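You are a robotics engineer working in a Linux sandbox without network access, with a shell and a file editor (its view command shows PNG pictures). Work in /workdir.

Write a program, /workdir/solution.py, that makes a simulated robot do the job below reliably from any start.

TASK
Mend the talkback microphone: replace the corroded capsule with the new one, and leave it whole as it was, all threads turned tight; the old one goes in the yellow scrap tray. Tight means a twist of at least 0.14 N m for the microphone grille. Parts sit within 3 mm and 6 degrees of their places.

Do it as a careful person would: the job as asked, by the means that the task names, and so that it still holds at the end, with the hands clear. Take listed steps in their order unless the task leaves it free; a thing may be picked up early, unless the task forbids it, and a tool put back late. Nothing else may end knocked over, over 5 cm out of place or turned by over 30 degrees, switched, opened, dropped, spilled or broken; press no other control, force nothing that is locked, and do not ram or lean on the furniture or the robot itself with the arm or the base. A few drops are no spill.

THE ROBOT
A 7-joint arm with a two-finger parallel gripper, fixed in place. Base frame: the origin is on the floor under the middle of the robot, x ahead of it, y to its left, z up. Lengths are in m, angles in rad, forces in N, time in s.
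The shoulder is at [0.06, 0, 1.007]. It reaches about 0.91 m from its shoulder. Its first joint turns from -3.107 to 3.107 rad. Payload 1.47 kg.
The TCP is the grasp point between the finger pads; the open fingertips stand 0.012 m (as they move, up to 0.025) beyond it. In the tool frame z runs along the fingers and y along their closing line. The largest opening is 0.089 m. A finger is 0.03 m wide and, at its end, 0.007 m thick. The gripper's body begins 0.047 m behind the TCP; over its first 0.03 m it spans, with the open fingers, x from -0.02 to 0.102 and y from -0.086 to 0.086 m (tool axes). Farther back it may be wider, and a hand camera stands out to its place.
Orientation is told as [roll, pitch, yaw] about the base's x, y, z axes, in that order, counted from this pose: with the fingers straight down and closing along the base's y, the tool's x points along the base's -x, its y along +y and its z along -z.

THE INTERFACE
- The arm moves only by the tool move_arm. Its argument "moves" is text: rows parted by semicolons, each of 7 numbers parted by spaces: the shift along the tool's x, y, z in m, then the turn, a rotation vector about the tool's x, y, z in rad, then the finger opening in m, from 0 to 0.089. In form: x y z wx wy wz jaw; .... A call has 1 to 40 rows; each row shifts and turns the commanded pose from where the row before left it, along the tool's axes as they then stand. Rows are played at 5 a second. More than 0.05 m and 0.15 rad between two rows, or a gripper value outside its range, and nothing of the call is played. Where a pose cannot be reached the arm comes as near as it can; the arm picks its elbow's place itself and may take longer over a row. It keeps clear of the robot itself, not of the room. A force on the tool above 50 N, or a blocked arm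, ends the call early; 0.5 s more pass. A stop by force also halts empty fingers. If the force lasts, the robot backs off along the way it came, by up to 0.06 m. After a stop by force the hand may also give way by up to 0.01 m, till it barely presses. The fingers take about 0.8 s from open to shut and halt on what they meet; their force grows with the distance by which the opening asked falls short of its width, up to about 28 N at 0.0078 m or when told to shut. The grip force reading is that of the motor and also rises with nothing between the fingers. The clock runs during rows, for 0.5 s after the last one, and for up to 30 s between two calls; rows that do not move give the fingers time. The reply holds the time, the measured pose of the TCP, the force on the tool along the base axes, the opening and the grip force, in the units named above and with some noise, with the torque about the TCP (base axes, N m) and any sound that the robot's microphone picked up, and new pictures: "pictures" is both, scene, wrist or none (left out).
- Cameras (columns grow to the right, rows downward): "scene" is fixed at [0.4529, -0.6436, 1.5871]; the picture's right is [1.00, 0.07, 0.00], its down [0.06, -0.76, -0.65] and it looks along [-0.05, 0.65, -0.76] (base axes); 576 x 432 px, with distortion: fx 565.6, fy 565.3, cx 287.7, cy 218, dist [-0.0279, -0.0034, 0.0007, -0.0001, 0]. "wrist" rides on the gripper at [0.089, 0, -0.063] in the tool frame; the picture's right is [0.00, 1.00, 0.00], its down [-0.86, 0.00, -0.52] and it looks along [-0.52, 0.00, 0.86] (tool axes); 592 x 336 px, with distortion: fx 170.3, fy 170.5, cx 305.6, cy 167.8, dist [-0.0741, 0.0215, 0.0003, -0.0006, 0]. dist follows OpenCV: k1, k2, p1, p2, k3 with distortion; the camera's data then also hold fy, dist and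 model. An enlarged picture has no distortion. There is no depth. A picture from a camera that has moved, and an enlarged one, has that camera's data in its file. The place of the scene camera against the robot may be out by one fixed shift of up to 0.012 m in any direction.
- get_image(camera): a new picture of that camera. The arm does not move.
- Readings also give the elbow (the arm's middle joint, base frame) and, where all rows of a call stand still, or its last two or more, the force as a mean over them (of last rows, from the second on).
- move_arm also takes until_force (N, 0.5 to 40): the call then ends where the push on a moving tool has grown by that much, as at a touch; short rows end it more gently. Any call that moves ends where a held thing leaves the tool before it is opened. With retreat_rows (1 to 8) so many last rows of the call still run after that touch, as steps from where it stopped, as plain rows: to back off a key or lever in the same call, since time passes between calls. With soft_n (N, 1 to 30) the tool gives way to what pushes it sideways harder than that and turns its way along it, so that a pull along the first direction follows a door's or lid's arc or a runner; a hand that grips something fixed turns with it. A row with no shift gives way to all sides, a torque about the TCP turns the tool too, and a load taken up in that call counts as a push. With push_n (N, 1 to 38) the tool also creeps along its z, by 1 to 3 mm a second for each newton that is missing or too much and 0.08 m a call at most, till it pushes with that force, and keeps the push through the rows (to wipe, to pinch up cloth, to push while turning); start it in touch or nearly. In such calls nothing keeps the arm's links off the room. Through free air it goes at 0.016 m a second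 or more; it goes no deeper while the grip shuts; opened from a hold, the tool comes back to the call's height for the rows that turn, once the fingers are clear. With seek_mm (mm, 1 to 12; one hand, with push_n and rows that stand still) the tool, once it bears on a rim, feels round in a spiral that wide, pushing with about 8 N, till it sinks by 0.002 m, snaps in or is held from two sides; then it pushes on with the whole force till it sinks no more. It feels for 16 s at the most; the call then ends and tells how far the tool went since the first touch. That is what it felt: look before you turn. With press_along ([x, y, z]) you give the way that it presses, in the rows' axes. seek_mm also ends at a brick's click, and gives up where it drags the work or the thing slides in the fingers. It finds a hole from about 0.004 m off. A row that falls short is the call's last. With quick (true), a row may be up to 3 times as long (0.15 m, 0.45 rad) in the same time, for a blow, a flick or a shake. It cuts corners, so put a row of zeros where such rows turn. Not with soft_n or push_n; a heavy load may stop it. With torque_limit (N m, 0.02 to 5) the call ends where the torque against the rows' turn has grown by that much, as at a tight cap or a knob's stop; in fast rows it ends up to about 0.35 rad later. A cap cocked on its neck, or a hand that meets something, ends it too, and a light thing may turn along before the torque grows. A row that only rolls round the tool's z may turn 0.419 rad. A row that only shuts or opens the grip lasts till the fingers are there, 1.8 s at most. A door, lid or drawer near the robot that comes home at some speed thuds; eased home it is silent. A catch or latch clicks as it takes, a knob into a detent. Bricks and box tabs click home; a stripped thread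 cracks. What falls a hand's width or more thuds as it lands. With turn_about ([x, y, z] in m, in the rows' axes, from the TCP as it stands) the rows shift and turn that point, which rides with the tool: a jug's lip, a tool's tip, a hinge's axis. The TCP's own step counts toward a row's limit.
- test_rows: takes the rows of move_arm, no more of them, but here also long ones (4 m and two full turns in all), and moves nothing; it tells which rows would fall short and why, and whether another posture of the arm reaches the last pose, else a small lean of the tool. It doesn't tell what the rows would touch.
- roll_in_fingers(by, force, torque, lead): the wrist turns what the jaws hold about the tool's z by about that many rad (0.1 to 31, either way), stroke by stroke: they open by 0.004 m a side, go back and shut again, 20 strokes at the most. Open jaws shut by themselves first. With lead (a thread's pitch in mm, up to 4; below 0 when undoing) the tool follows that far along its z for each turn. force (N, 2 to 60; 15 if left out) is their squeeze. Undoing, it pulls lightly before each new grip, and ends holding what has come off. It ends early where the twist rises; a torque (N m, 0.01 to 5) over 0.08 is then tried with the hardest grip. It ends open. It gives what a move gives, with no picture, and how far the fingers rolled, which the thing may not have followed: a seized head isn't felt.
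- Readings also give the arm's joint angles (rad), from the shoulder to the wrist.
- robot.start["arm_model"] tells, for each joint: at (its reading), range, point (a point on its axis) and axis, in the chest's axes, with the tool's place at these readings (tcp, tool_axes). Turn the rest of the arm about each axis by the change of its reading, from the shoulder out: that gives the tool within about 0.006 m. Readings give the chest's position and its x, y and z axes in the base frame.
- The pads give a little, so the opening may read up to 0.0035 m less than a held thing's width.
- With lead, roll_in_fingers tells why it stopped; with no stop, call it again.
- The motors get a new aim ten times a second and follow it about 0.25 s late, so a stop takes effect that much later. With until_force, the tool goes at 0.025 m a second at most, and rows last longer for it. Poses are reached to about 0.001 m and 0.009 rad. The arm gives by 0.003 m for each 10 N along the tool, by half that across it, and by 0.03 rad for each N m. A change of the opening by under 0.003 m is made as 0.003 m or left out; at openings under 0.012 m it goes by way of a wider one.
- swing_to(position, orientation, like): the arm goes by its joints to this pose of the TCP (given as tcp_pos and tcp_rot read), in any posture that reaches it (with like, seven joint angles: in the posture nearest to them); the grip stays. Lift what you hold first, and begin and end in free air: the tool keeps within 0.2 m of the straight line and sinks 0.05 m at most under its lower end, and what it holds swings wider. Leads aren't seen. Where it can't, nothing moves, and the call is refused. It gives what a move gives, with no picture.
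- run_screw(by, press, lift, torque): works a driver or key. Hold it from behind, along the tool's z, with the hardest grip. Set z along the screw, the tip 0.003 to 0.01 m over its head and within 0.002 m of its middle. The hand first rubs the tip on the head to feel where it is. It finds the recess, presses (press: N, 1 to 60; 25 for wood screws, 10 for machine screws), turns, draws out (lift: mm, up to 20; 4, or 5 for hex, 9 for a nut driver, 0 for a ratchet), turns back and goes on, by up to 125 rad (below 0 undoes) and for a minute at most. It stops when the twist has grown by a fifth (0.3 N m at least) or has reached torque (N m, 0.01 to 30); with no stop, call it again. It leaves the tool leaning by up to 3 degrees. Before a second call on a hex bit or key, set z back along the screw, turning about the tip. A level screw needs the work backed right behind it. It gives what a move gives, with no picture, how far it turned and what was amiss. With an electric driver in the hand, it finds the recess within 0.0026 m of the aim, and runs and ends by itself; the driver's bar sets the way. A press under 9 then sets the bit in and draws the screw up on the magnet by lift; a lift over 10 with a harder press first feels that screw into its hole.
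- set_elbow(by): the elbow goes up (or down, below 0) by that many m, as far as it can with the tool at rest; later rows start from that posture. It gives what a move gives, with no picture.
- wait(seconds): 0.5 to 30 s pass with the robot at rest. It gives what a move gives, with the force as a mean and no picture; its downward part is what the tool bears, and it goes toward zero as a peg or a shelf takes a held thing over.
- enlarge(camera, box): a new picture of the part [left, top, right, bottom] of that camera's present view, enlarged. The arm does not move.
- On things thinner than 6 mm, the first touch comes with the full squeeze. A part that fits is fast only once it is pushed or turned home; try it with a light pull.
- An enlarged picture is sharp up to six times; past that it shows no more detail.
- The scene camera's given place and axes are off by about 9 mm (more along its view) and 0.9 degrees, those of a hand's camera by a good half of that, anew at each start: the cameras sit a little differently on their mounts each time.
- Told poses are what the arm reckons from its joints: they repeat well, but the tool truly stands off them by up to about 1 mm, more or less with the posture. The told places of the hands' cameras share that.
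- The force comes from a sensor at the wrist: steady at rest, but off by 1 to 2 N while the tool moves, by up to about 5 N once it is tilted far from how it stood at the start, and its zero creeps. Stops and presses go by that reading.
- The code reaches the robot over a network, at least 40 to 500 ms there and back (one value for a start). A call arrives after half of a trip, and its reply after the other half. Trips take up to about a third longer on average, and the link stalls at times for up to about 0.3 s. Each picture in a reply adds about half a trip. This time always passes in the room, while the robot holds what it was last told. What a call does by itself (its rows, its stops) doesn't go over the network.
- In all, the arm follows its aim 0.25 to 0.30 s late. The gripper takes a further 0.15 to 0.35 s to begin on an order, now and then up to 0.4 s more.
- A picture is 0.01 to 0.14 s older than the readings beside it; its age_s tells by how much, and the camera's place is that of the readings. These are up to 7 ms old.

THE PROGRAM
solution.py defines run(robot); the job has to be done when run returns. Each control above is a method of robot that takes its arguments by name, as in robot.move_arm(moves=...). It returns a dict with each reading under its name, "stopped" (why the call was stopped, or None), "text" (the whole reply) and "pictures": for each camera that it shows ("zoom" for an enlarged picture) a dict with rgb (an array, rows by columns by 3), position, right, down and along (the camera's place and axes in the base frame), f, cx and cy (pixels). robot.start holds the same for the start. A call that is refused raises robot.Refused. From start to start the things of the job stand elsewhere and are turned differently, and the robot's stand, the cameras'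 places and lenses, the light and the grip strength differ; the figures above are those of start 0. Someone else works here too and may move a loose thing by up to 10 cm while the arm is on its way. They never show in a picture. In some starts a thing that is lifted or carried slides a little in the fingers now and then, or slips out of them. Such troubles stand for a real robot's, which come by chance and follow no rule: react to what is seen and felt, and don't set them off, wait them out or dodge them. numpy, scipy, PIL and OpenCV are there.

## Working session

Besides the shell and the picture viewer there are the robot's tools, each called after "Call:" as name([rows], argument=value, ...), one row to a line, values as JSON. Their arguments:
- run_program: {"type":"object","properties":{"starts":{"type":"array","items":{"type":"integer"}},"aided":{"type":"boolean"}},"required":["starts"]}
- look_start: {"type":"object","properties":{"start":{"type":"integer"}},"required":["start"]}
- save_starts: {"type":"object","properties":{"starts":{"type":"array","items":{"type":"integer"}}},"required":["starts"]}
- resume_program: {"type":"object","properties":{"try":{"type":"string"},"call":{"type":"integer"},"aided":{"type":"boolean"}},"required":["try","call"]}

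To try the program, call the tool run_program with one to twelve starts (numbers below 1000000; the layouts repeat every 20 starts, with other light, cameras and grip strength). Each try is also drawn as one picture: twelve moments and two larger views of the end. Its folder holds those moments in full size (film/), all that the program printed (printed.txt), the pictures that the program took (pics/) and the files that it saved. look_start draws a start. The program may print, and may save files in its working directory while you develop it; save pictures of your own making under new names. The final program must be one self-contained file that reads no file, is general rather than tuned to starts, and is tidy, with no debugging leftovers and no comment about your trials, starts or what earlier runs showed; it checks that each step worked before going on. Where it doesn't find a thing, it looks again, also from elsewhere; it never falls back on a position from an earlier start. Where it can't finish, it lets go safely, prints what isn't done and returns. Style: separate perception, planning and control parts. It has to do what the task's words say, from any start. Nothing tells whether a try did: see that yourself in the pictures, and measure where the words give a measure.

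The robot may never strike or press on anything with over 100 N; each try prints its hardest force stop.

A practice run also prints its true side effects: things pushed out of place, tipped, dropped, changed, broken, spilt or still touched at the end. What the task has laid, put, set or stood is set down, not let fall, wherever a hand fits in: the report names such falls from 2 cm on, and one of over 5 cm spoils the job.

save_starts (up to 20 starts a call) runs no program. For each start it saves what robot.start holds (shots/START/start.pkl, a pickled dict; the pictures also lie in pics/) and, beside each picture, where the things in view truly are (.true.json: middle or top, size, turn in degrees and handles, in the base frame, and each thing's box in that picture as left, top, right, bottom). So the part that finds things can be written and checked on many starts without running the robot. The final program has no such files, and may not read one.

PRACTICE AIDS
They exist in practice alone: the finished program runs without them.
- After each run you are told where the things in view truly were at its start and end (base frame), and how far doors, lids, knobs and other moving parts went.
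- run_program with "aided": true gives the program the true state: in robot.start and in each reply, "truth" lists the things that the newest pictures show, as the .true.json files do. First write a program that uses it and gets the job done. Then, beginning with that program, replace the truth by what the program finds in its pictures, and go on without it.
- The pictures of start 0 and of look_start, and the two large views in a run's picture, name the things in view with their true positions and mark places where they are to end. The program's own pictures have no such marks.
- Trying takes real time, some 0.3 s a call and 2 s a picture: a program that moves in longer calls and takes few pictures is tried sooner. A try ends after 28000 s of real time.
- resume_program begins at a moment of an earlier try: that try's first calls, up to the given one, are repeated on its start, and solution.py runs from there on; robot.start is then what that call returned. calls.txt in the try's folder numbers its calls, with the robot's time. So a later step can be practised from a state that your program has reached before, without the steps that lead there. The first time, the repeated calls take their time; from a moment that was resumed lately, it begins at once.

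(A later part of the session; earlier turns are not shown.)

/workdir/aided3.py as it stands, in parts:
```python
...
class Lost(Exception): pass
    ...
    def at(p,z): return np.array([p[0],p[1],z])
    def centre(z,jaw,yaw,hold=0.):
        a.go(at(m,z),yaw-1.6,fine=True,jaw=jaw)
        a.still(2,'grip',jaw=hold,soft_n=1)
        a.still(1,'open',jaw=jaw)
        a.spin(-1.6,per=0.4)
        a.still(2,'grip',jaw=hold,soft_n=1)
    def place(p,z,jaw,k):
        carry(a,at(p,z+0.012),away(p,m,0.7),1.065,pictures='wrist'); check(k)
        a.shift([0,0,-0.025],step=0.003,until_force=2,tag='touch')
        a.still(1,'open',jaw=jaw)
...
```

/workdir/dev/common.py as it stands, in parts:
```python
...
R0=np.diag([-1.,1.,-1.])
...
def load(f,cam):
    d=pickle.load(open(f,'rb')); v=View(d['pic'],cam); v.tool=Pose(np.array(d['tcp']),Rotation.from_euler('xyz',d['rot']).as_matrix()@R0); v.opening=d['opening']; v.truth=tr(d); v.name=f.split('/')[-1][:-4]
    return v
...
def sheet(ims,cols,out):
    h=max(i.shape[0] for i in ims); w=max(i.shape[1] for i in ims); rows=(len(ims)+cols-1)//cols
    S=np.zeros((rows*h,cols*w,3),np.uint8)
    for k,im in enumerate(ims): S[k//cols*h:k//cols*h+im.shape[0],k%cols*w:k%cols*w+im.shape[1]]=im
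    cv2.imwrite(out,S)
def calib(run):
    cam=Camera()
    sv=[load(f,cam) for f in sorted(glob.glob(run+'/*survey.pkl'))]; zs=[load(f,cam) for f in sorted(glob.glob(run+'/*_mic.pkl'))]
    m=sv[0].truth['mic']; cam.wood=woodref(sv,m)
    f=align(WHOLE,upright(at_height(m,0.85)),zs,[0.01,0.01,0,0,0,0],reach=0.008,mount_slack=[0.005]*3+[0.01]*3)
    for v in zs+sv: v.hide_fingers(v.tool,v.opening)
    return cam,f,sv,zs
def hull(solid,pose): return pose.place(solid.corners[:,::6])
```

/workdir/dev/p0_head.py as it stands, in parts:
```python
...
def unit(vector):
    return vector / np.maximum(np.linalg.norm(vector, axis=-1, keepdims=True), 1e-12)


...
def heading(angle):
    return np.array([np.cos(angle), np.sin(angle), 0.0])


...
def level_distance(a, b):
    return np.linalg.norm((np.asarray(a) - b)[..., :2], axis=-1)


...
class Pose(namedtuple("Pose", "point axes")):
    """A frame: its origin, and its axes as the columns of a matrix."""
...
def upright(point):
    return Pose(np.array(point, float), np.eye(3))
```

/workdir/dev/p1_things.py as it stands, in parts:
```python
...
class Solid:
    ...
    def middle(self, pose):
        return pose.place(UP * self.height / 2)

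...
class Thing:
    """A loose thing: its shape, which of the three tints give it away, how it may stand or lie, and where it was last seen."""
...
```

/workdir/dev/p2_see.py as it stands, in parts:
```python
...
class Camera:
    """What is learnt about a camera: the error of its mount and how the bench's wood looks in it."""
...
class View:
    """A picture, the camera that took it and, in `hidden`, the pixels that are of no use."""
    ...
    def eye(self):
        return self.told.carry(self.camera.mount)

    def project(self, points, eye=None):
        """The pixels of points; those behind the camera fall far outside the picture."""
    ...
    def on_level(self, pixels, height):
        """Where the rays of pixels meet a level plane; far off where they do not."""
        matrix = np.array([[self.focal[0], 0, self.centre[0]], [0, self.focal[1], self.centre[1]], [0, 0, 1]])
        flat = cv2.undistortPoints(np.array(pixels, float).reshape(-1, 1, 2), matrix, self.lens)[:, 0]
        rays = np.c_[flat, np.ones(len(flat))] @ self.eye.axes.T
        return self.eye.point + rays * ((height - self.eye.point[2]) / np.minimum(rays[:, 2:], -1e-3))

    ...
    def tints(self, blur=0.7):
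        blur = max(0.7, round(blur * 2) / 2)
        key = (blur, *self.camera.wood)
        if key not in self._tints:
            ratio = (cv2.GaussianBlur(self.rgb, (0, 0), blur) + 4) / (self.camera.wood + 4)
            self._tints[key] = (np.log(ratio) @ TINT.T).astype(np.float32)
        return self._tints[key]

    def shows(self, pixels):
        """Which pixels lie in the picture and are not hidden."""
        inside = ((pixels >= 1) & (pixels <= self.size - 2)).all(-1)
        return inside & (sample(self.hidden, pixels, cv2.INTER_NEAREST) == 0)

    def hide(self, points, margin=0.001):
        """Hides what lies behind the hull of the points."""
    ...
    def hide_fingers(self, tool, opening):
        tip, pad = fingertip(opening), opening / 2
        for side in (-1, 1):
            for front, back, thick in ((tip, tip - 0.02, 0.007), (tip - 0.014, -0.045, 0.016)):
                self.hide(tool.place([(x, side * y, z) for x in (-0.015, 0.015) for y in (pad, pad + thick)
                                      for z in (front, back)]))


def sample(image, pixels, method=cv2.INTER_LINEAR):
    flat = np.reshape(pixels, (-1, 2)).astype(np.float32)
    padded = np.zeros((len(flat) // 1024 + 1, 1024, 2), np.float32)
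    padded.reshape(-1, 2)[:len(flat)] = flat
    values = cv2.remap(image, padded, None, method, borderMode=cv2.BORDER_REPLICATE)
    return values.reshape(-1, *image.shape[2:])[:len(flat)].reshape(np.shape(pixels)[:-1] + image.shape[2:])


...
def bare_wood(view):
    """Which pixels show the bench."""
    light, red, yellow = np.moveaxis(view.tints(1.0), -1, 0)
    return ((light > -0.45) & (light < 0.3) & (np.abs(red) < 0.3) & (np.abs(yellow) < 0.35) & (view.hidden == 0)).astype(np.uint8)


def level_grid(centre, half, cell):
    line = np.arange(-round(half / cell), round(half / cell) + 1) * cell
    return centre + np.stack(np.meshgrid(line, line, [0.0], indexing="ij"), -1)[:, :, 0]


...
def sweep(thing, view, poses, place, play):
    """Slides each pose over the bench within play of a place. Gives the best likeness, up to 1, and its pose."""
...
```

```bash
cd /workdir; cat dev/t4.py dev/t5.py dev/t6.py; ls runs; ls runs/016_start171 | head -80; cat start0/pics/000_scene.json; python -c "
import pickle
d=pickle.load(open('shots/0/start.pkl','rb'))
print({k:(v if k not in('pictures',) else '...') for k,v in d.items()})"
```

```text
from common import *
import time
new=Thing('new',NEW,eval(sys.argv[1]),lying=toppled(NEW)); tray=Thing('tray',TRAY,(0.5,1,1),[Pose(np.zeros(3),turn(UP*y)) for y in np.arange(12)*np.pi/12])
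ims=[]
for run in sorted(glob.glob('runs/01[46]_*')):
    cam,f,sv,zs=calib(run); out=run[-8:]; t0=time.time()
    for th in (new,tray):
        out+=' |'+th.name
        for v in sv:
            T=sv[0].truth if th.name in sv[0].truth else v.truth
            c=candidates(th,v,f.pose.point,0.4,th.standing,30 if th is new else 8)
            good=[s for s,p in c if level_distance(p.point,T[th.name])<0.012]; bad=[s for s,p in c if level_distance(p.point,T[th.name])>0.03]
            out+=' %2d/%2d'%(100*max(good+[0]),100*max(bad+[0]))
            if th is tray and run.endswith(('85','176')) and c: 
                g=align(TRAY,c[0][1],[v],[0.01,0.01,0,0,0,0.2],reach=0.006); im=draw(v,[(TRAY,g.pose)]); im[bare_wood(v)==0]//=2; ims.append(im); print(g.match,g.pose.point-T['tray'])
    print(out,'%.1fs'%(time.time()-t0))
sheet(ims,3,'tmp/s1.png')
from common import *
V=[]
for run in sorted(glob.glob('runs/01[46]_*'))[::2]:
    cam,f,sv,zs=calib(run); t=[x for x in pickle.load(open(sorted(glob.glob(run+'/*survey.pkl'))[2],'rb'))['truth'] if 'tray' in x['name']][0]
    V.append((sv,Pose(at_height(t.get('centre',t.get('top')),0.85),turn(UP*np.radians(t['yaw'])))))
res=[]
for a in (49,51,53,55):
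  for b in (38,40,42):
    for n in (6,10):
      for tp in (0,2):
        S=Solid([(0,0,YELLOW),(b-tp,0,YELLOW),(b,25,YELLOW),(0,25,YELLOW)],lambda x:((np.cos(x)*b/a)**n+np.sin(x)**n)**(-1/n))
        res.append((np.mean([align(S,p,sv,[0.002,0.002,0,0,0,0.01],reach=0.003).match for sv,p in V[:4]]),a,b,n,tp))
print(sorted(res)[::-1][:6])
from common import *
new=Thing('new',NEW,BLACK,lying=toppled(NEW)); ims=[]
def show(t): return np.clip(128+t[...,[2,0,1]]*[-110,170,110]+t[...,:1]*[170,0,170],0,255).astype(np.uint8)
for run in sorted(glob.glob('runs/01[46]_*'))[:6]:
    cam,f,sv,zs=calib(run); T=at_height(sv[0].truth['new'],0.85); out=run[-8:]
    for v in sv:
        s=suspects(new,v,f.pose.point,0.4,100); d=level_distance(s,T); c=v.project(T+0.015*UP)
        sc,p=sweep(NEW,v,new.standing,T,0.012)
        out+=' | %s rank %d d %.0f sc %.2f e %.0f'%(v.shows(c),d.argmin(),d.min()*1000,sc,level_distance(p.point,T)*1000)
        z=14/(NEW.radius*v.scale(T+0.015*UP)); px=c+level_grid(0,30,1)[...,1::-1]/z
        ims+=[cv2.resize(a,None,fx=2,fy=2) for a in (sample(v.rgb,px)[...,::-1].astype(np.uint8),show(sample(v.tints(0.8/z),px)),show(portrait(NEW,upright(T),v,c,z,30)))]
    print(out)
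sheet(ims,12,'tmp/s1.png')
002_start3
003_start3
004_start3
005_start3
006_start3
007_start3
008_start3
009_start3
010_start3
011_start3
012_start0
013_start0
014_start106
014_start129
014_start21
014_start42
014_start64
014_start85
015_start64
016_start150
016_start153
016_start167
016_start171
016_start172
016_start174
016_start176
016_start179
001_survey.pkl
002_mic.pkl
003_hand.pkl
004_survey.pkl
005_mic.pkl
006_hand.pkl
007_survey.pkl
008_mic.pkl
009_hand.pkl
010_survey.pkl
011_mic.pkl
012_hand.pkl
013_heldgri.pkl
014_foam.pkl
015_heldfoam.pkl
016_old.pkl
017_heldold.pkl
018_new.pkl
019_new.pkl
020_heldnew.pkl
021_new.pkl
022_foam.pkl
023_foam.pkl
024_heldfoam.pkl
025_foam.pkl
026_gri.pkl
027_gri.pkl
028_heldgri.pkl
calls.txt
film
film.png
log.txt
pics
printed.txt
solution.py
{"position": [0.4529, -0.6436, 1.5871], "right": [0.9973, 0.0736, 0.0], "down": [0.0561, -0.7599, -0.6477], "along": [-0.0477, 0.6459, -0.7619], "f": 565.6, "cx": 287.7, "cy": 218.0, "fy": 565.3, "dist": [-0.0279, -0.0034, 0.0007, -0.0001, 0], "model": "radial", "age_s": 0.035}{'stopped': None, 'text': 'time_s: 0.0\ntcp_pos: [0.3852, -0.0708, 1.2408]\ntcp_rot: [0.0, 0.0, 0.002]\nwrist_force: [-0.1, -0.1, -0.2]\nwrist_torque: [0.01, -0.01, 0.0]\nopening: 0.0888\ngrasp_force: 0.0\njoint angles: [-1.752, -0.688, 0.771, 1.504, 0.538, 2.1, 2.325]\nelbow: [0.1241, 0.1482, 1.257]\nchest position: [-0.0001, -0.0001, 1.0071]\nchest axes: [[1.0, 0.0004, 0.0], [-0.0004, 1.0, 0.0], [0.0, 0.0, 1.0]]', 'time_s': 0.0, 'tcp_pos': [0.3852, -0.0708, 1.2408], 'tcp_rot': [0.0, 0.0, 0.002], 'wrist_force': [-0.1, -0.1, -0.2], 'wrist_torque': [0.01, -0.01, 0.0], 'opening': 0.0888, 'grasp_force': 0.0, 'joint angles': [-1.752, -0.688, 0.771, 1.504, 0.538, 2.1, 2.325], 'elbow': [0.1241, 0.1482, 1.257], 'chest position':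 [-0.0001, -0.0001, 1.0071], 'chest axes': [[1.0, 0.0004, 0.0], [-0.0004, 1.0, 0.0], [0.0, 0.0, 1.0]], 'pictures': '...', 'arm_model': {'at': [-1.75266, -0.68801, 0.77178, 1.505, 0.53826, 2.09928, 2.32425], 'range': [[-3.05433, 3.05433], [-2.02458, 2.05949], [-3.05433, 3.05433], [-0.05236, 3.15905], [-3.05433, 3.05433], [-1.65806, 3.10669], [-3.05433, 3.05433]], 'point': [[0.06, 0.0, 0.0], [0.06, 0.0, 0.0], [0.0937, 0.183, 0.2264], [0.1244, 0.1478, 0.2502], [0.3331, -0.0157, 0.4806], [0.3331, -0.0157, 0.4806], [0.3852, -0.0711, 0.3836]], 'axis': [[0.0, 0.0, 1.0], [0.9835, -0.1809, 0.0], [0.1149, 0.6245, 0.7725], [0.8023, 0.4003, -0.4429], [0.5921, -0.6281, 0.5048], [0.7278, 0.6857, -0.0004], [0.0002, -0.0008, -1.0]], 'slides': [False, False, False, False, False, False, False], 'tcp': [0.3853, -0.0712, 0.2338], 'tool_axes': [[-1.0, -0.0021, -0.0002], [-0.0021, 1.0, -0.0008], [0.0002, -0.0008, -1.0]]}}
```

View /workdir/start0/pics/000_scene.png

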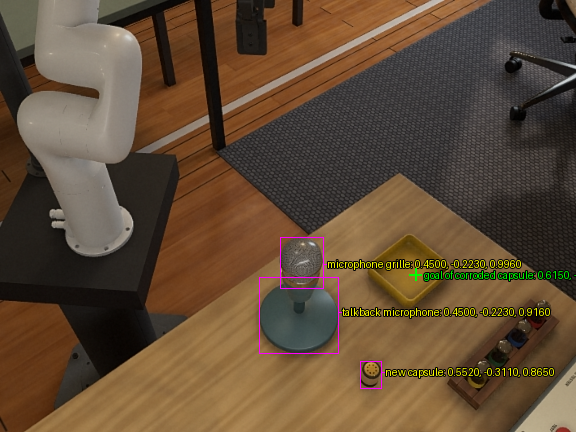

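View /workdir/start0/pics/000_wrist.png

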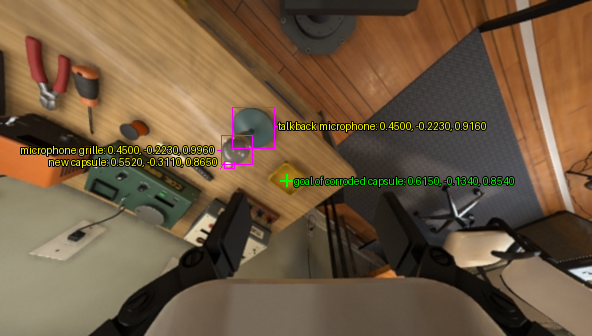

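```bash
cd /workdir; cat > dev/t7.py <<'E'
from common import *
ims=[];ims2=[]
for s in range(20):
    d=pickle.load(open(f'shots/{s}/start.pkl','rb'))
    ims.append(cv2.resize(d['pictures']['scene']['rgb'][:,:,::-1],None,fx=0.62,fy=0.62,interpolation=cv2.INTER_AREA))
    ims2.append(cv2.resize(d['pictures']['wrist']['rgb'][:,:,::-1],None,fx=0.7,fy=0.7,interpolation=cv2.INTER_AREA))
    print(s,d['tcp_pos'],d['tcp_rot'],d['joint angles'][6],np.round(d['pictures']['scene']['position'],2))
sheet(ims,5,'tmp/s1.png'); sheet(ims2,4,'tmp/s2.png')
E
python dev/t7.py; ls shots/0 shots/0/pics; cat shots/0/pics/*scene.true.json | head -c 2500
```

```text
0 [0.3852, -0.0708, 1.2408] [0.0, 0.0, 0.002] 2.325 [ 0.45 -0.64  1.59]
1 [0.3528, -0.0726, 1.1951] [0.002, 0.0, 0.0] 2.279 [0.87 0.64 1.64]
2 [0.3898, 0.0325, 1.2034] [0.002, 0.0, 0.002] -2.625 [0.41 0.71 1.72]
3 [0.3911, -0.0161, 1.2094] [0.002, 0.0, 0.002] 2.332 [0.7  0.51 1.42]
4 [0.4067, -0.1168, 1.1709] [0.0, 0.0, 0.0] 2.723 [-0.06 -0.49  1.55]
5 [0.3899, -0.0343, 1.1668] [0.0, 0.0, 0.0] 2.396 [1.   0.36 1.44]
6 [0.3576, -0.0368, 1.194] [0.004, 0.002, 0.002] 2.37 [ 0.88 -0.21  1.64]
7 [0.3467, -0.3066, 1.2004] [0.002, 0.0, 0.0] 2.393 [0.46 0.68 1.75]
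8 [0.382, -0.0235, 1.2488] [-0.002, 0.002, 0.002] -2.637 [0.92 0.26 1.47]
9 [0.3566, 0.1617, 1.2527] [0.0, 0.0, 0.001] -2.468 [0.54 0.55 1.53]
10 [0.3088, -0.2009, 1.2234] [0.002, 0.0, 0.002] 2.475 [0.8  0.3  1.48]
11 [0.2524, -0.3037, 1.2358] [-0.002, 0.0, 0.0] 2.14 [0.64 0.44 1.97]
12 [0.1682, -0.3532, 1.2525] [0.0, -0.002, 0.0] 1.897 [0.35 0.3  1.53]
13 [0.2937, -0.2169, 1.241] [0.0, 0.0, 0.0] 2.445 [ 0.09 -0.66  1.6 ]
14 [0.363, -0.1471, 1.2425] [0.0, 0.0, 0.0] 2.639 [0.5  0.46 1.51]
15 [0.2763, -0.2774, 1.2172] [0.0, 0.0, 0.002] 2.236 [0.64 0.23 1.63]
16 [0.2311, -0.3161, 1.2292] [0.002, 0.002, 0.002] 2.065 [0.25 0.44 1.47]
17 [0.2304, -0.4013, 1.2005] [0.0, 0.0, 0.002] 1.97 [1.58 0.54 1.88]
18 [0.2106, -0.3319, 1.2461] [0.0, 0.002, 0.004] 1.995 [1.01 0.54 1.59]
19 [0.2342, -0.2926, 1.1771] [0.0, 0.002, 0.002] 2.103 [0.5  0.46 1.58]
shots/0:
pics
start.pkl

shots/0/pics:
000_scene.json
000_scene.png
000_scene.true.json
000_wrist.json
000_wrist.png
000_wrist.true.json
{"time_s": 0.0, "things": [{"name": "talkback microphone", "centre": [0.45, -0.223, 0.916], "size": [0.116, 0.116, 0.132], "yaw": -105.0, "tilt": 0, "foot_top_z": [0.85, 0.982], "box": [259, 277, 338, 353]}, {"name": "new capsule", "centre": [0.552, -0.311, 0.865], "size": [0.025, 0.025, 0.03], "yaw": -19.0, "tilt": 0, "foot_top_z": [0.85, 0.88], "box": [360, 361, 381, 388]}, {"name": "microphone grille", "centre": [0.45, -0.223, 0.996], "size": [0.054, 0.054, 0.056], "yaw": -105.0, "tilt": 0, "foot_top_z": [0.968, 1.025], "box": [280, 237, 323, 288]}, {"name": "yellow scrap tray", "top": [0.615, -0.134, 0.854], "size": [0.088, 0.078], "yaw": -135.0}]}
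```

View /workdir/tmp/s1.png

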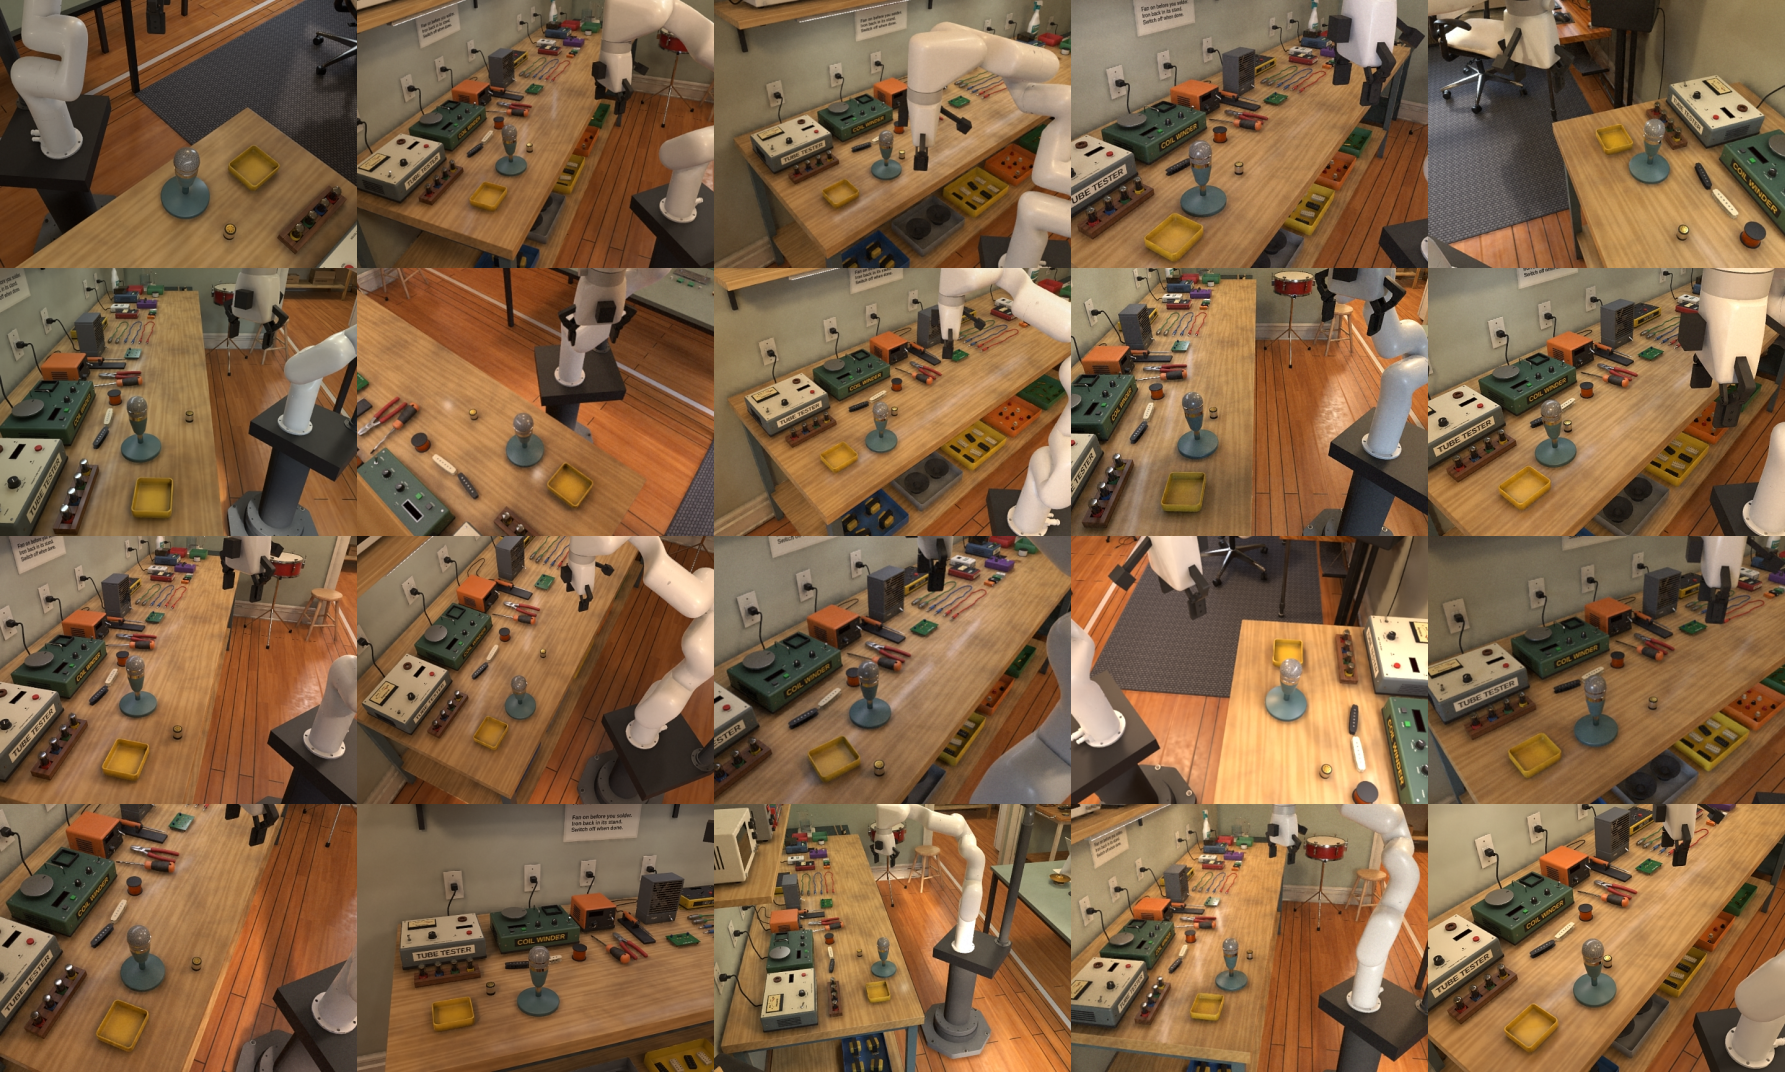

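View /workdir/tmp/s2.png

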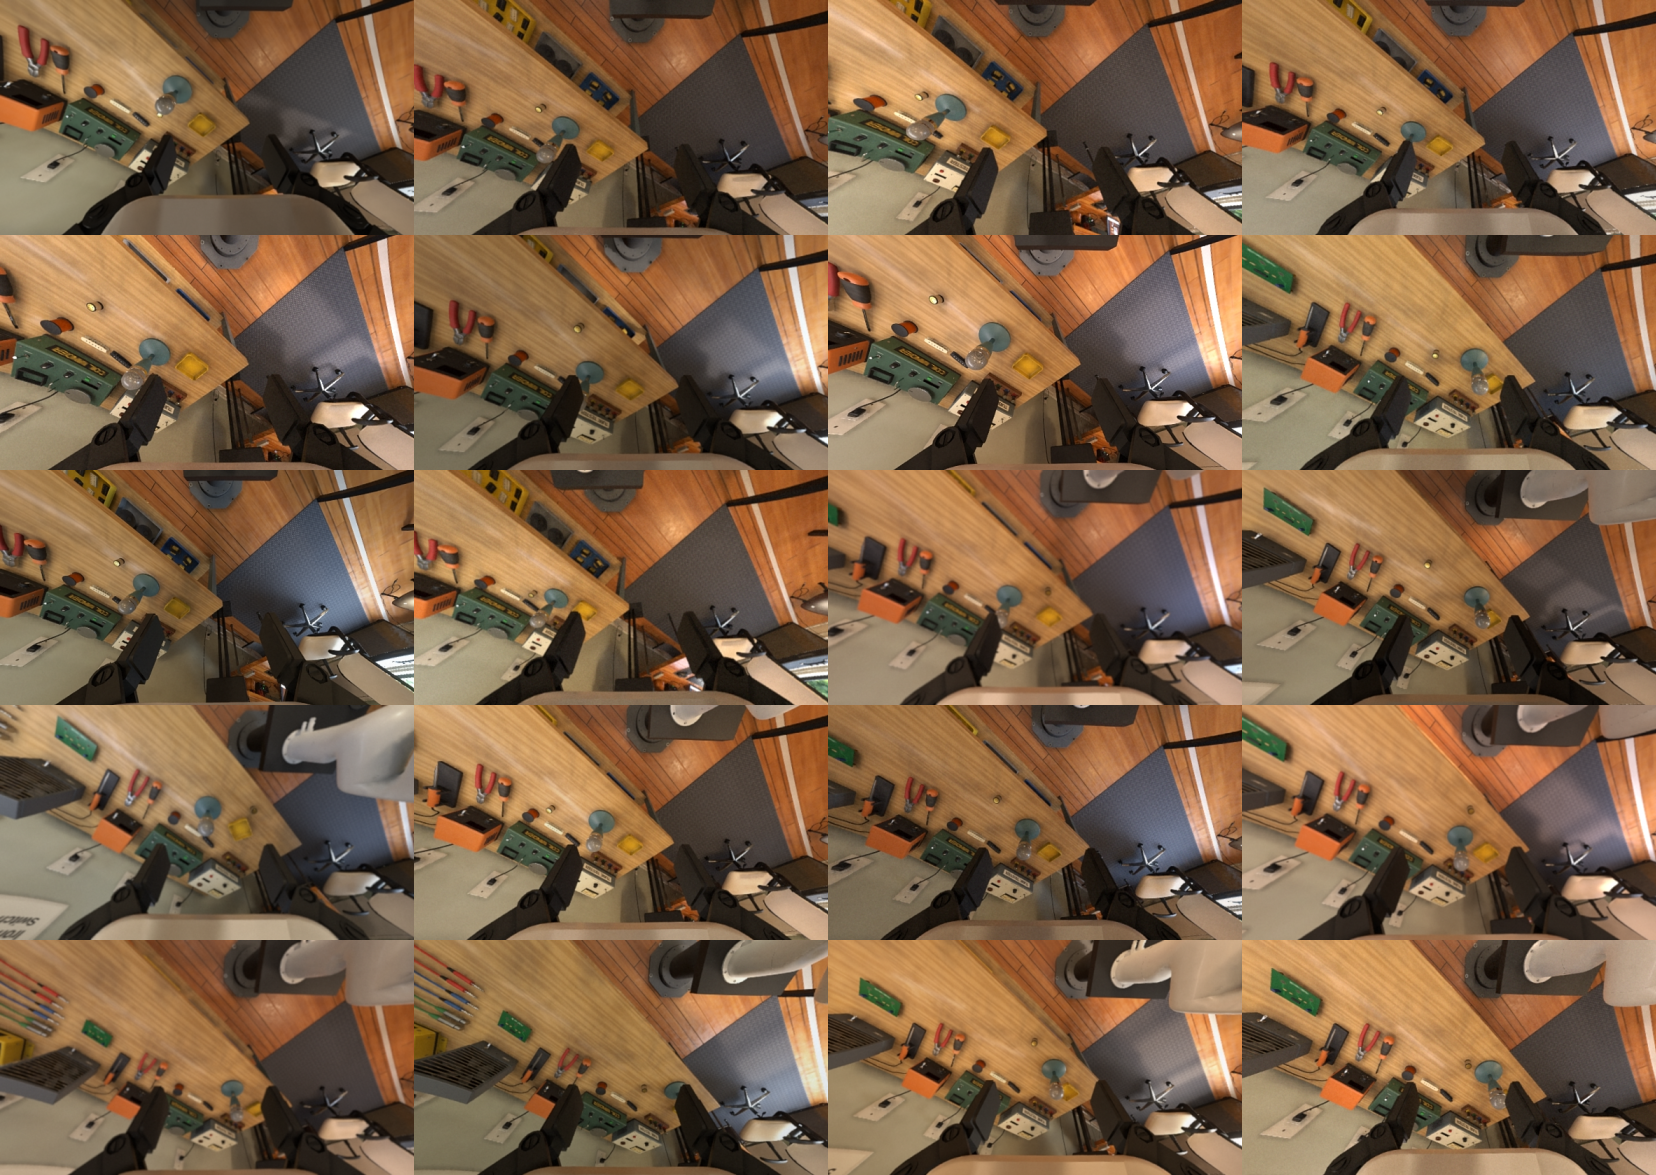

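```bash
cd /workdir; cat >> dev/p2_see.py <<'E'


def wood_around(views, foot):
    """The colour of the bench round the microphone's base."""
    ring = foot + np.array([r * heading(a) for r in (0.075, 0.09, 0.105) for a in np.arange(0, 2 * np.pi, 0.1)])
    return np.median(np.concatenate([sample(v.rgb, v.project(ring))[v.shows(v.project(ring))] for v in views]), 0)


def spot_microphone(microphone, view, levels):
    """Tries the microphone on each spot that is less red than its surroundings, with the bench at
    each of the levels. Gives the best likeness and its pose."""
    red = view.tints()[..., 1] * (view.hidden == 0)
    guesses = [(0.0, None)]
    for spread in (6, 13):
        spot = cv2.GaussianBlur(red, (0, 0), 2.5 * spread) - cv2.GaussianBlur(red, (0, 0), spread)
        peaks = spot >= cv2.dilate(spot, np.ones((2 * spread + 1,) * 2, np.uint8))
        for pixel in np.argwhere(peaks)[np.argsort(-spot[peaks])[:6], ::-1]:
            places = [view.on_level([pixel], level + 0.015)[0] - 0.015 * UP for level in levels]
            guesses += [sweep(microphone, view, microphone.standing, place, 0.04) for place in places
                        if level_distance(place, 0) < 1.0]
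    return max(guesses, key=lambda guess: guess[0])


def crossing(lines):
    """The point nearest to lines that are each given by two points."""
    across = [np.eye(3) - np.outer(unit(b - a), unit(b - a)) for a, b in lines]
    return np.linalg.lstsq(sum(across), sum(m @ a for m, (a, _) in zip(across, lines)), rcond=None)[0]
E
cat > dev/t8.py <<'E'
from common import *
import time
mic=Thing('mic',WHOLE)
for s in range(20):
    d=pickle.load(open(f'shots/{s}/start.pkl','rb'))
    T=np.array([x for x in json.load(open(f'shots/{s}/pics/000_scene.true.json'))['things'] if x['name']=='talkback microphone'][0]['centre']); T[2]=0.85
    out='%2d'%s; L=[]; t0=time.time()
    for c in ('scene','wrist'):
        cam=Camera(); cam.wood=np.array([165,125,80.]); v=View(d['pictures'][c],cam)
        if c=='wrist': v.hide_fingers(Pose(np.array(d['tcp_pos']),Rotation.from_euler('xyz',d['tcp_rot']).as_matrix()@R0),d['opening'])
        sc,p=spot_microphone(mic,v,np.arange(0.6,1.06,0.04))
        out+=' | %s %.2f %s wood %s'%(c,sc,((p.point-T)*1000).round(),wood_around([v],T)); L.append((v.eye.point,p.point))
    print(out,((crossing(L)-T)*1000).round(),'%.1fs'%(time.time()-t0))
E
python dev/t8.py; grep -h -o "\[['\"].*['\"]\]" runs/016_start1*/log.txt | sed 's/[0-9.]\+/N/g' | sort | uniq -c | sort -rn | head -30
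```

```text
 0 | scene 0.82 [-15.  63. -90.] wood [141.3965 108.3027  66.8438] | wrist 0.83 [  6.  -5. -50.] wood [153.7871 117.3125  76.6309] [-12.  10.   1.] 2.2s
 1 | scene 0.71 [ -69. -148.  -90.] wood [141.0391  99.9961  63.9707] | wrist 0.76 [ 64. -54. -90.] wood [152.3975 109.0029  66.6309] [-17.  17.  31.] 1.9s
 2 | scene 0.63 [  46. -289. -250.] wood [161.1582 121.3252  82.    ] | wrist 0.69 [ 45. -78. -90.] wood [196.2305 146.875   95.4062] [ 16. -27. -28.] 1.7s
 3 | scene 0.61 [ -12. -150. -130.] wood [162.0273 119.793   78.7051] | wrist 0.75 [ 55. -29. -90.] wood [162.7603 118.082   70.9814] [ -2.   3. -11.] 1.9s
 4 | scene 0.71 [ 59.  18. -50.] wood [175.9375 130.4707  76.293 ] | wrist 0.78 [ 26. -30. -50.] wood [174.2891 124.9062  78.4336] [-6.  4. 14.] 1.6s
 5 | scene 0.74 [-20. -45. -50.] wood [144.1875 114.9375  73.6934] | wrist 0.75 [ 39. -18. -50.] wood [130.3301  93.8789  55.0215] [ 5. -3. -8.] 1.6s
 6 | scene 0.83 [-55.   3. -90.] wood [174.3555 123.4277  77.1406] | wrist 0.85 [ 15. -25. -50.] wood [184.3984 132.9355  82.3018] [-6.  1.  2.] 1.9s
 7 | scene 0.80 [  20. -153. -130.] wood [179.2217 131.1543  79.2031] | wrist 0.80 [ 32.   5. -50.] wood [172.3545 126.3438  72.8438] [ 0. -6.  6.] 1.6s
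 8 | scene 0.79 [-11. -14. -10.] wood [152.1416 116.4844  75.4062] | wrist 0.82 [ 32. -36. -50.] wood [135.2812 100.8633  65.6348] [-1.  2.  7.] 1.8s
 9 | scene 0.60 [  28. -309. -250.] wood [169.5625 127.5469  87.0176] | wrist 0.74 [ 66. -66. -90.] wood [175.3662 129.2002  80.8994] [-4.  3. 15.] 2.0s
10 | scene 0.70 [ -28. -117.  -90.] wood [165.5312 119.3203  78.9004] | wrist 0.85 [ 34. -12. -50.] wood [167.9668 116.6768  70.    ] [ 7. -4.  1.] 1.5s
11 | scene 0.86 [-30. -62. -90.] wood [144.1172  99.0938  60.9434] | wrist 0.82 [ 42.  10. -50.] wood [145.2656 101.9453  58.0244] [-11.  -2.  18.] 1.7s
12 | scene 0.62 [   6. -107.  -90.] wood [148.7109 113.25    82.502 ] | wrist 0.83 [ 35.  -6. -90.] wood [154.7568 120.668   83.959 ] [ 3. -5.  2.] 1.6s
13 | scene 0.82 [ 37.  22. -50.] wood [248.2188 181.6211 109.9648] | wrist 0.79 [ 20. -18. -50.] wood [178.6875 131.6523  78.4834] [-3. -4.  5.] 1.6s
14 | scene 0.79 [   3. -135. -130.] wood [132.6113  93.8672  56.6875] | wrist 0.77 [ 40. -17. -50.] wood [137.3545  94.3594  55.1289] [-7. -5.  6.] 1.8s
15 | scene 0.88 [-14. -28. -10.] wood [138.5     95.8418  60.501 ] | wrist 0.73 [ 33.   0. -50.] wood [165.2812 112.5469  65.    ] [-12.  -6.  15.] 1.3s
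16 | scene 0.67 [ 140. -263. -250.] wood [147.4609 102.3721  62.7314] | wrist 0.76 [ 96.  14. -90.] wood [165.8164 116.0156  68.9922] [ 7. -4. -5.] 1.6s
17 | scene 0.80 [-97. -73. -50.] wood [162.8594 119.5605  75.3613] | wrist 0.72 [ 257.   93. -250.] wood [146.7471 108.9707  60.1504] [-25. -31.  17.] 1.6s
18 | scene 0.82 [-115. -167. -130.] wood [170.8672 120.8818  69.125 ] | wrist 0.77 [ 35.  13. -50.] wood [162.6328 113.125   62.6875] [-8.  2. 14.] 1.9s
19 | scene 0.86 [-23. -83. -90.] wood [187.5957 138.124   86.0586] | wrist 0.85 [ 41.  20. -50.] wood [177.874  124.9062  71.1953] [-12.   1.  12.] 1.9s
     27 ['stopped in row N: the force on the tool changed by as much as was asked; the commanded pos']
     21 ['stopped in row N: the force on the tool changed by as much as was asked; the commanded po']
      8 ['stopped in row N: the torque grew by the amount asked; the commanded pose is now the meas']
      8 ['heard: snap']
      8 ['heard: pop']
      5 ['the tool went since the first touch: [-N, N, N]', 'stopped in row N: it sank and bears again, or is held from two sides; the commanded pose i']
      2 ['the tool went since the first touch: [N, -N, N]', 'stopped in row N: it sank and bears again, or is held from two sides; the commanded pose i']
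      1 ['the tool went since the first touch: [-N, N, -N]', 'stopped in row N: it sank and bears again, or is held from two sides; the commanded pose i']
```

```bash
cd /workdir; cat >> dev/p2_see.py <<'E'


class Chart:
    """The bench round a point, in cells: how high something may stand on each, and which are bare.
    A ray that ends on wood has crossed only free space."""

    CELL, HALF, LAYER, LAYERS = 0.005, 0.55, 0.015, 14

    def __init__(self, centre):
        self.centre = centre
        self.cells = level_grid(centre, self.HALF, self.CELL)
        self.ceiling = np.full(self.cells.shape[:2], self.LAYER * self.LAYERS)
        self.looks, self.votes = np.zeros((2,) + self.ceiling.shape)

    def index(self, points):
        cells = np.round(((points - self.centre)[..., :2] + self.HALF) / self.CELL).astype(int)
        return tuple(np.moveaxis(np.clip(cells, 0, len(self.cells) - 1), -1, 0))

    def add(self, view):
        wood = cv2.morphologyEx(bare_wood(view), cv2.MORPH_OPEN, np.ones((5, 5), np.uint8))
        near = level_distance(self.cells, view.eye.point) < 0.5
        for height in np.arange(self.LAYERS) * self.LAYER:
            pixels = view.project(self.cells + height * UP)
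            shown = view.shows(pixels) & near
            free = shown & (sample(wood, pixels, cv2.INTER_NEAREST) > 0)
            self.ceiling[free] = np.minimum(self.ceiling[free], height)
            if height == 0:
                self.looks += shown
                self.votes += free

    def forget(self, thing):
        """Takes a thing off the chart: loose things are kept track of by their poses."""
        under = level_distance(self.cells, thing.solid.middle(thing.pose)) < 1.15 * thing.solid.radius + 0.012
        self.ceiling[under], self.looks[under], self.votes[under] = 0, 2, 2

    def doubt(self, point):
        """Marks a place as unfit to stand things on."""
        self.votes[level_distance(self.cells, point) < 0.02] = 0

    @property
    def bare(self):
        bare = ((self.votes >= 2) & (self.votes >= 0.5 * self.looks)).astype(np.uint8)
        return cv2.morphologyEx(bare, cv2.MORPH_CLOSE, np.ones((2, 2), np.uint8)) > 0

    def heights(self, things):
        """The heights with these things on the bench. The gap between robot and bench is free."""
        reach = level_distance(self.cells, 0)
        sector = ((np.arctan2(self.cells[..., 1], self.cells[..., 0]) + np.pi) / 0.05).astype(int)
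        edge = np.full(sector.max() + 1, np.inf)
        np.minimum.at(edge, sector[self.bare], reach[self.bare])
        heights = np.where(np.isfinite(edge[sector]) & (reach < edge[sector] + 0.02), 0, self.ceiling)
        for thing in things:
            points = thing.pose.place(thing.solid.corners).reshape(-1, 3)
            np.maximum.at(heights, self.index(points), points[:, 2] - self.centre[2])
        return heights
E
cat > dev/t9.py <<'E'
from common import *
import time
ims=[]
for run in sorted(glob.glob('runs/01[46]_*'))[:12]:
    cam,f,sv,zs=calib(run); t0=time.time()
    mic=Thing('mic',WHOLE); mic.pose=f.pose
    L=[]
    keep=cam.mount; cam.mount=upright((0,0,0))
    for v in sv[::2]:
        sc,p=sweep(mic,v,mic.standing,f.pose.point+[0.02,0.01,0.02],0.05); L.append((v.eye.point,p.point))
    cam.mount=keep
    ch=Chart(f.pose.point)
    for v in sv:
        v.hide(mic.pose.place(WHOLE.hull[WHOLE.hull[:,2]>0.03]),0.003); ch.add(v)
    ch.forget(mic)
    H=ch.heights([mic]); im=cv2.applyColorMap((H/0.21*255).astype(np.uint8),cv2.COLORMAP_JET); im[ch.bare&(H==0)]=(255,255,255)
    cv2.circle(im,ch.index(np.zeros(3))[::-1],3,(0,0,0),-1)
    ims.append(cv2.resize(im[::-1,::-1],None,fx=2,fy=2,interpolation=cv2.INTER_NEAREST)); print(run,((crossing(L)-f.pose.point)*1000).round(),'%.2f'%sc,'%.1fs'%(time.time()-t0))
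sheet(ims,4,'tmp/s1.png')
E
python dev/t9.py
```

```text
runs/014_start106 [  0.   0. -17.] 0.72 0.3s
runs/014_start129 [-1.  1. -9.] 0.79 0.3s
runs/014_start21 [  1.  -1. -10.] 0.73 0.3s
runs/014_start42 [  1.  -0. -11.] 0.74 0.3s
runs/014_start64 [  2.   2. -29.] 0.80 0.3s
runs/014_start85 [ -1.   0. -11.] 0.82 0.3s
runs/016_start150 [-2.  1. 14.] 0.78 0.3s
runs/016_start153 [  0.  -2. -11.] 0.68 0.3s
runs/016_start167 [3. 1. 5.] 0.73 0.3s
runs/016_start171 [ 0. -2.  2.] 0.69 0.3s
runs/016_start172 [ -1.   0. -11.] 0.76 0.3s
runs/016_start174 [ 1. -3. 27.] 0.71 0.3s
```

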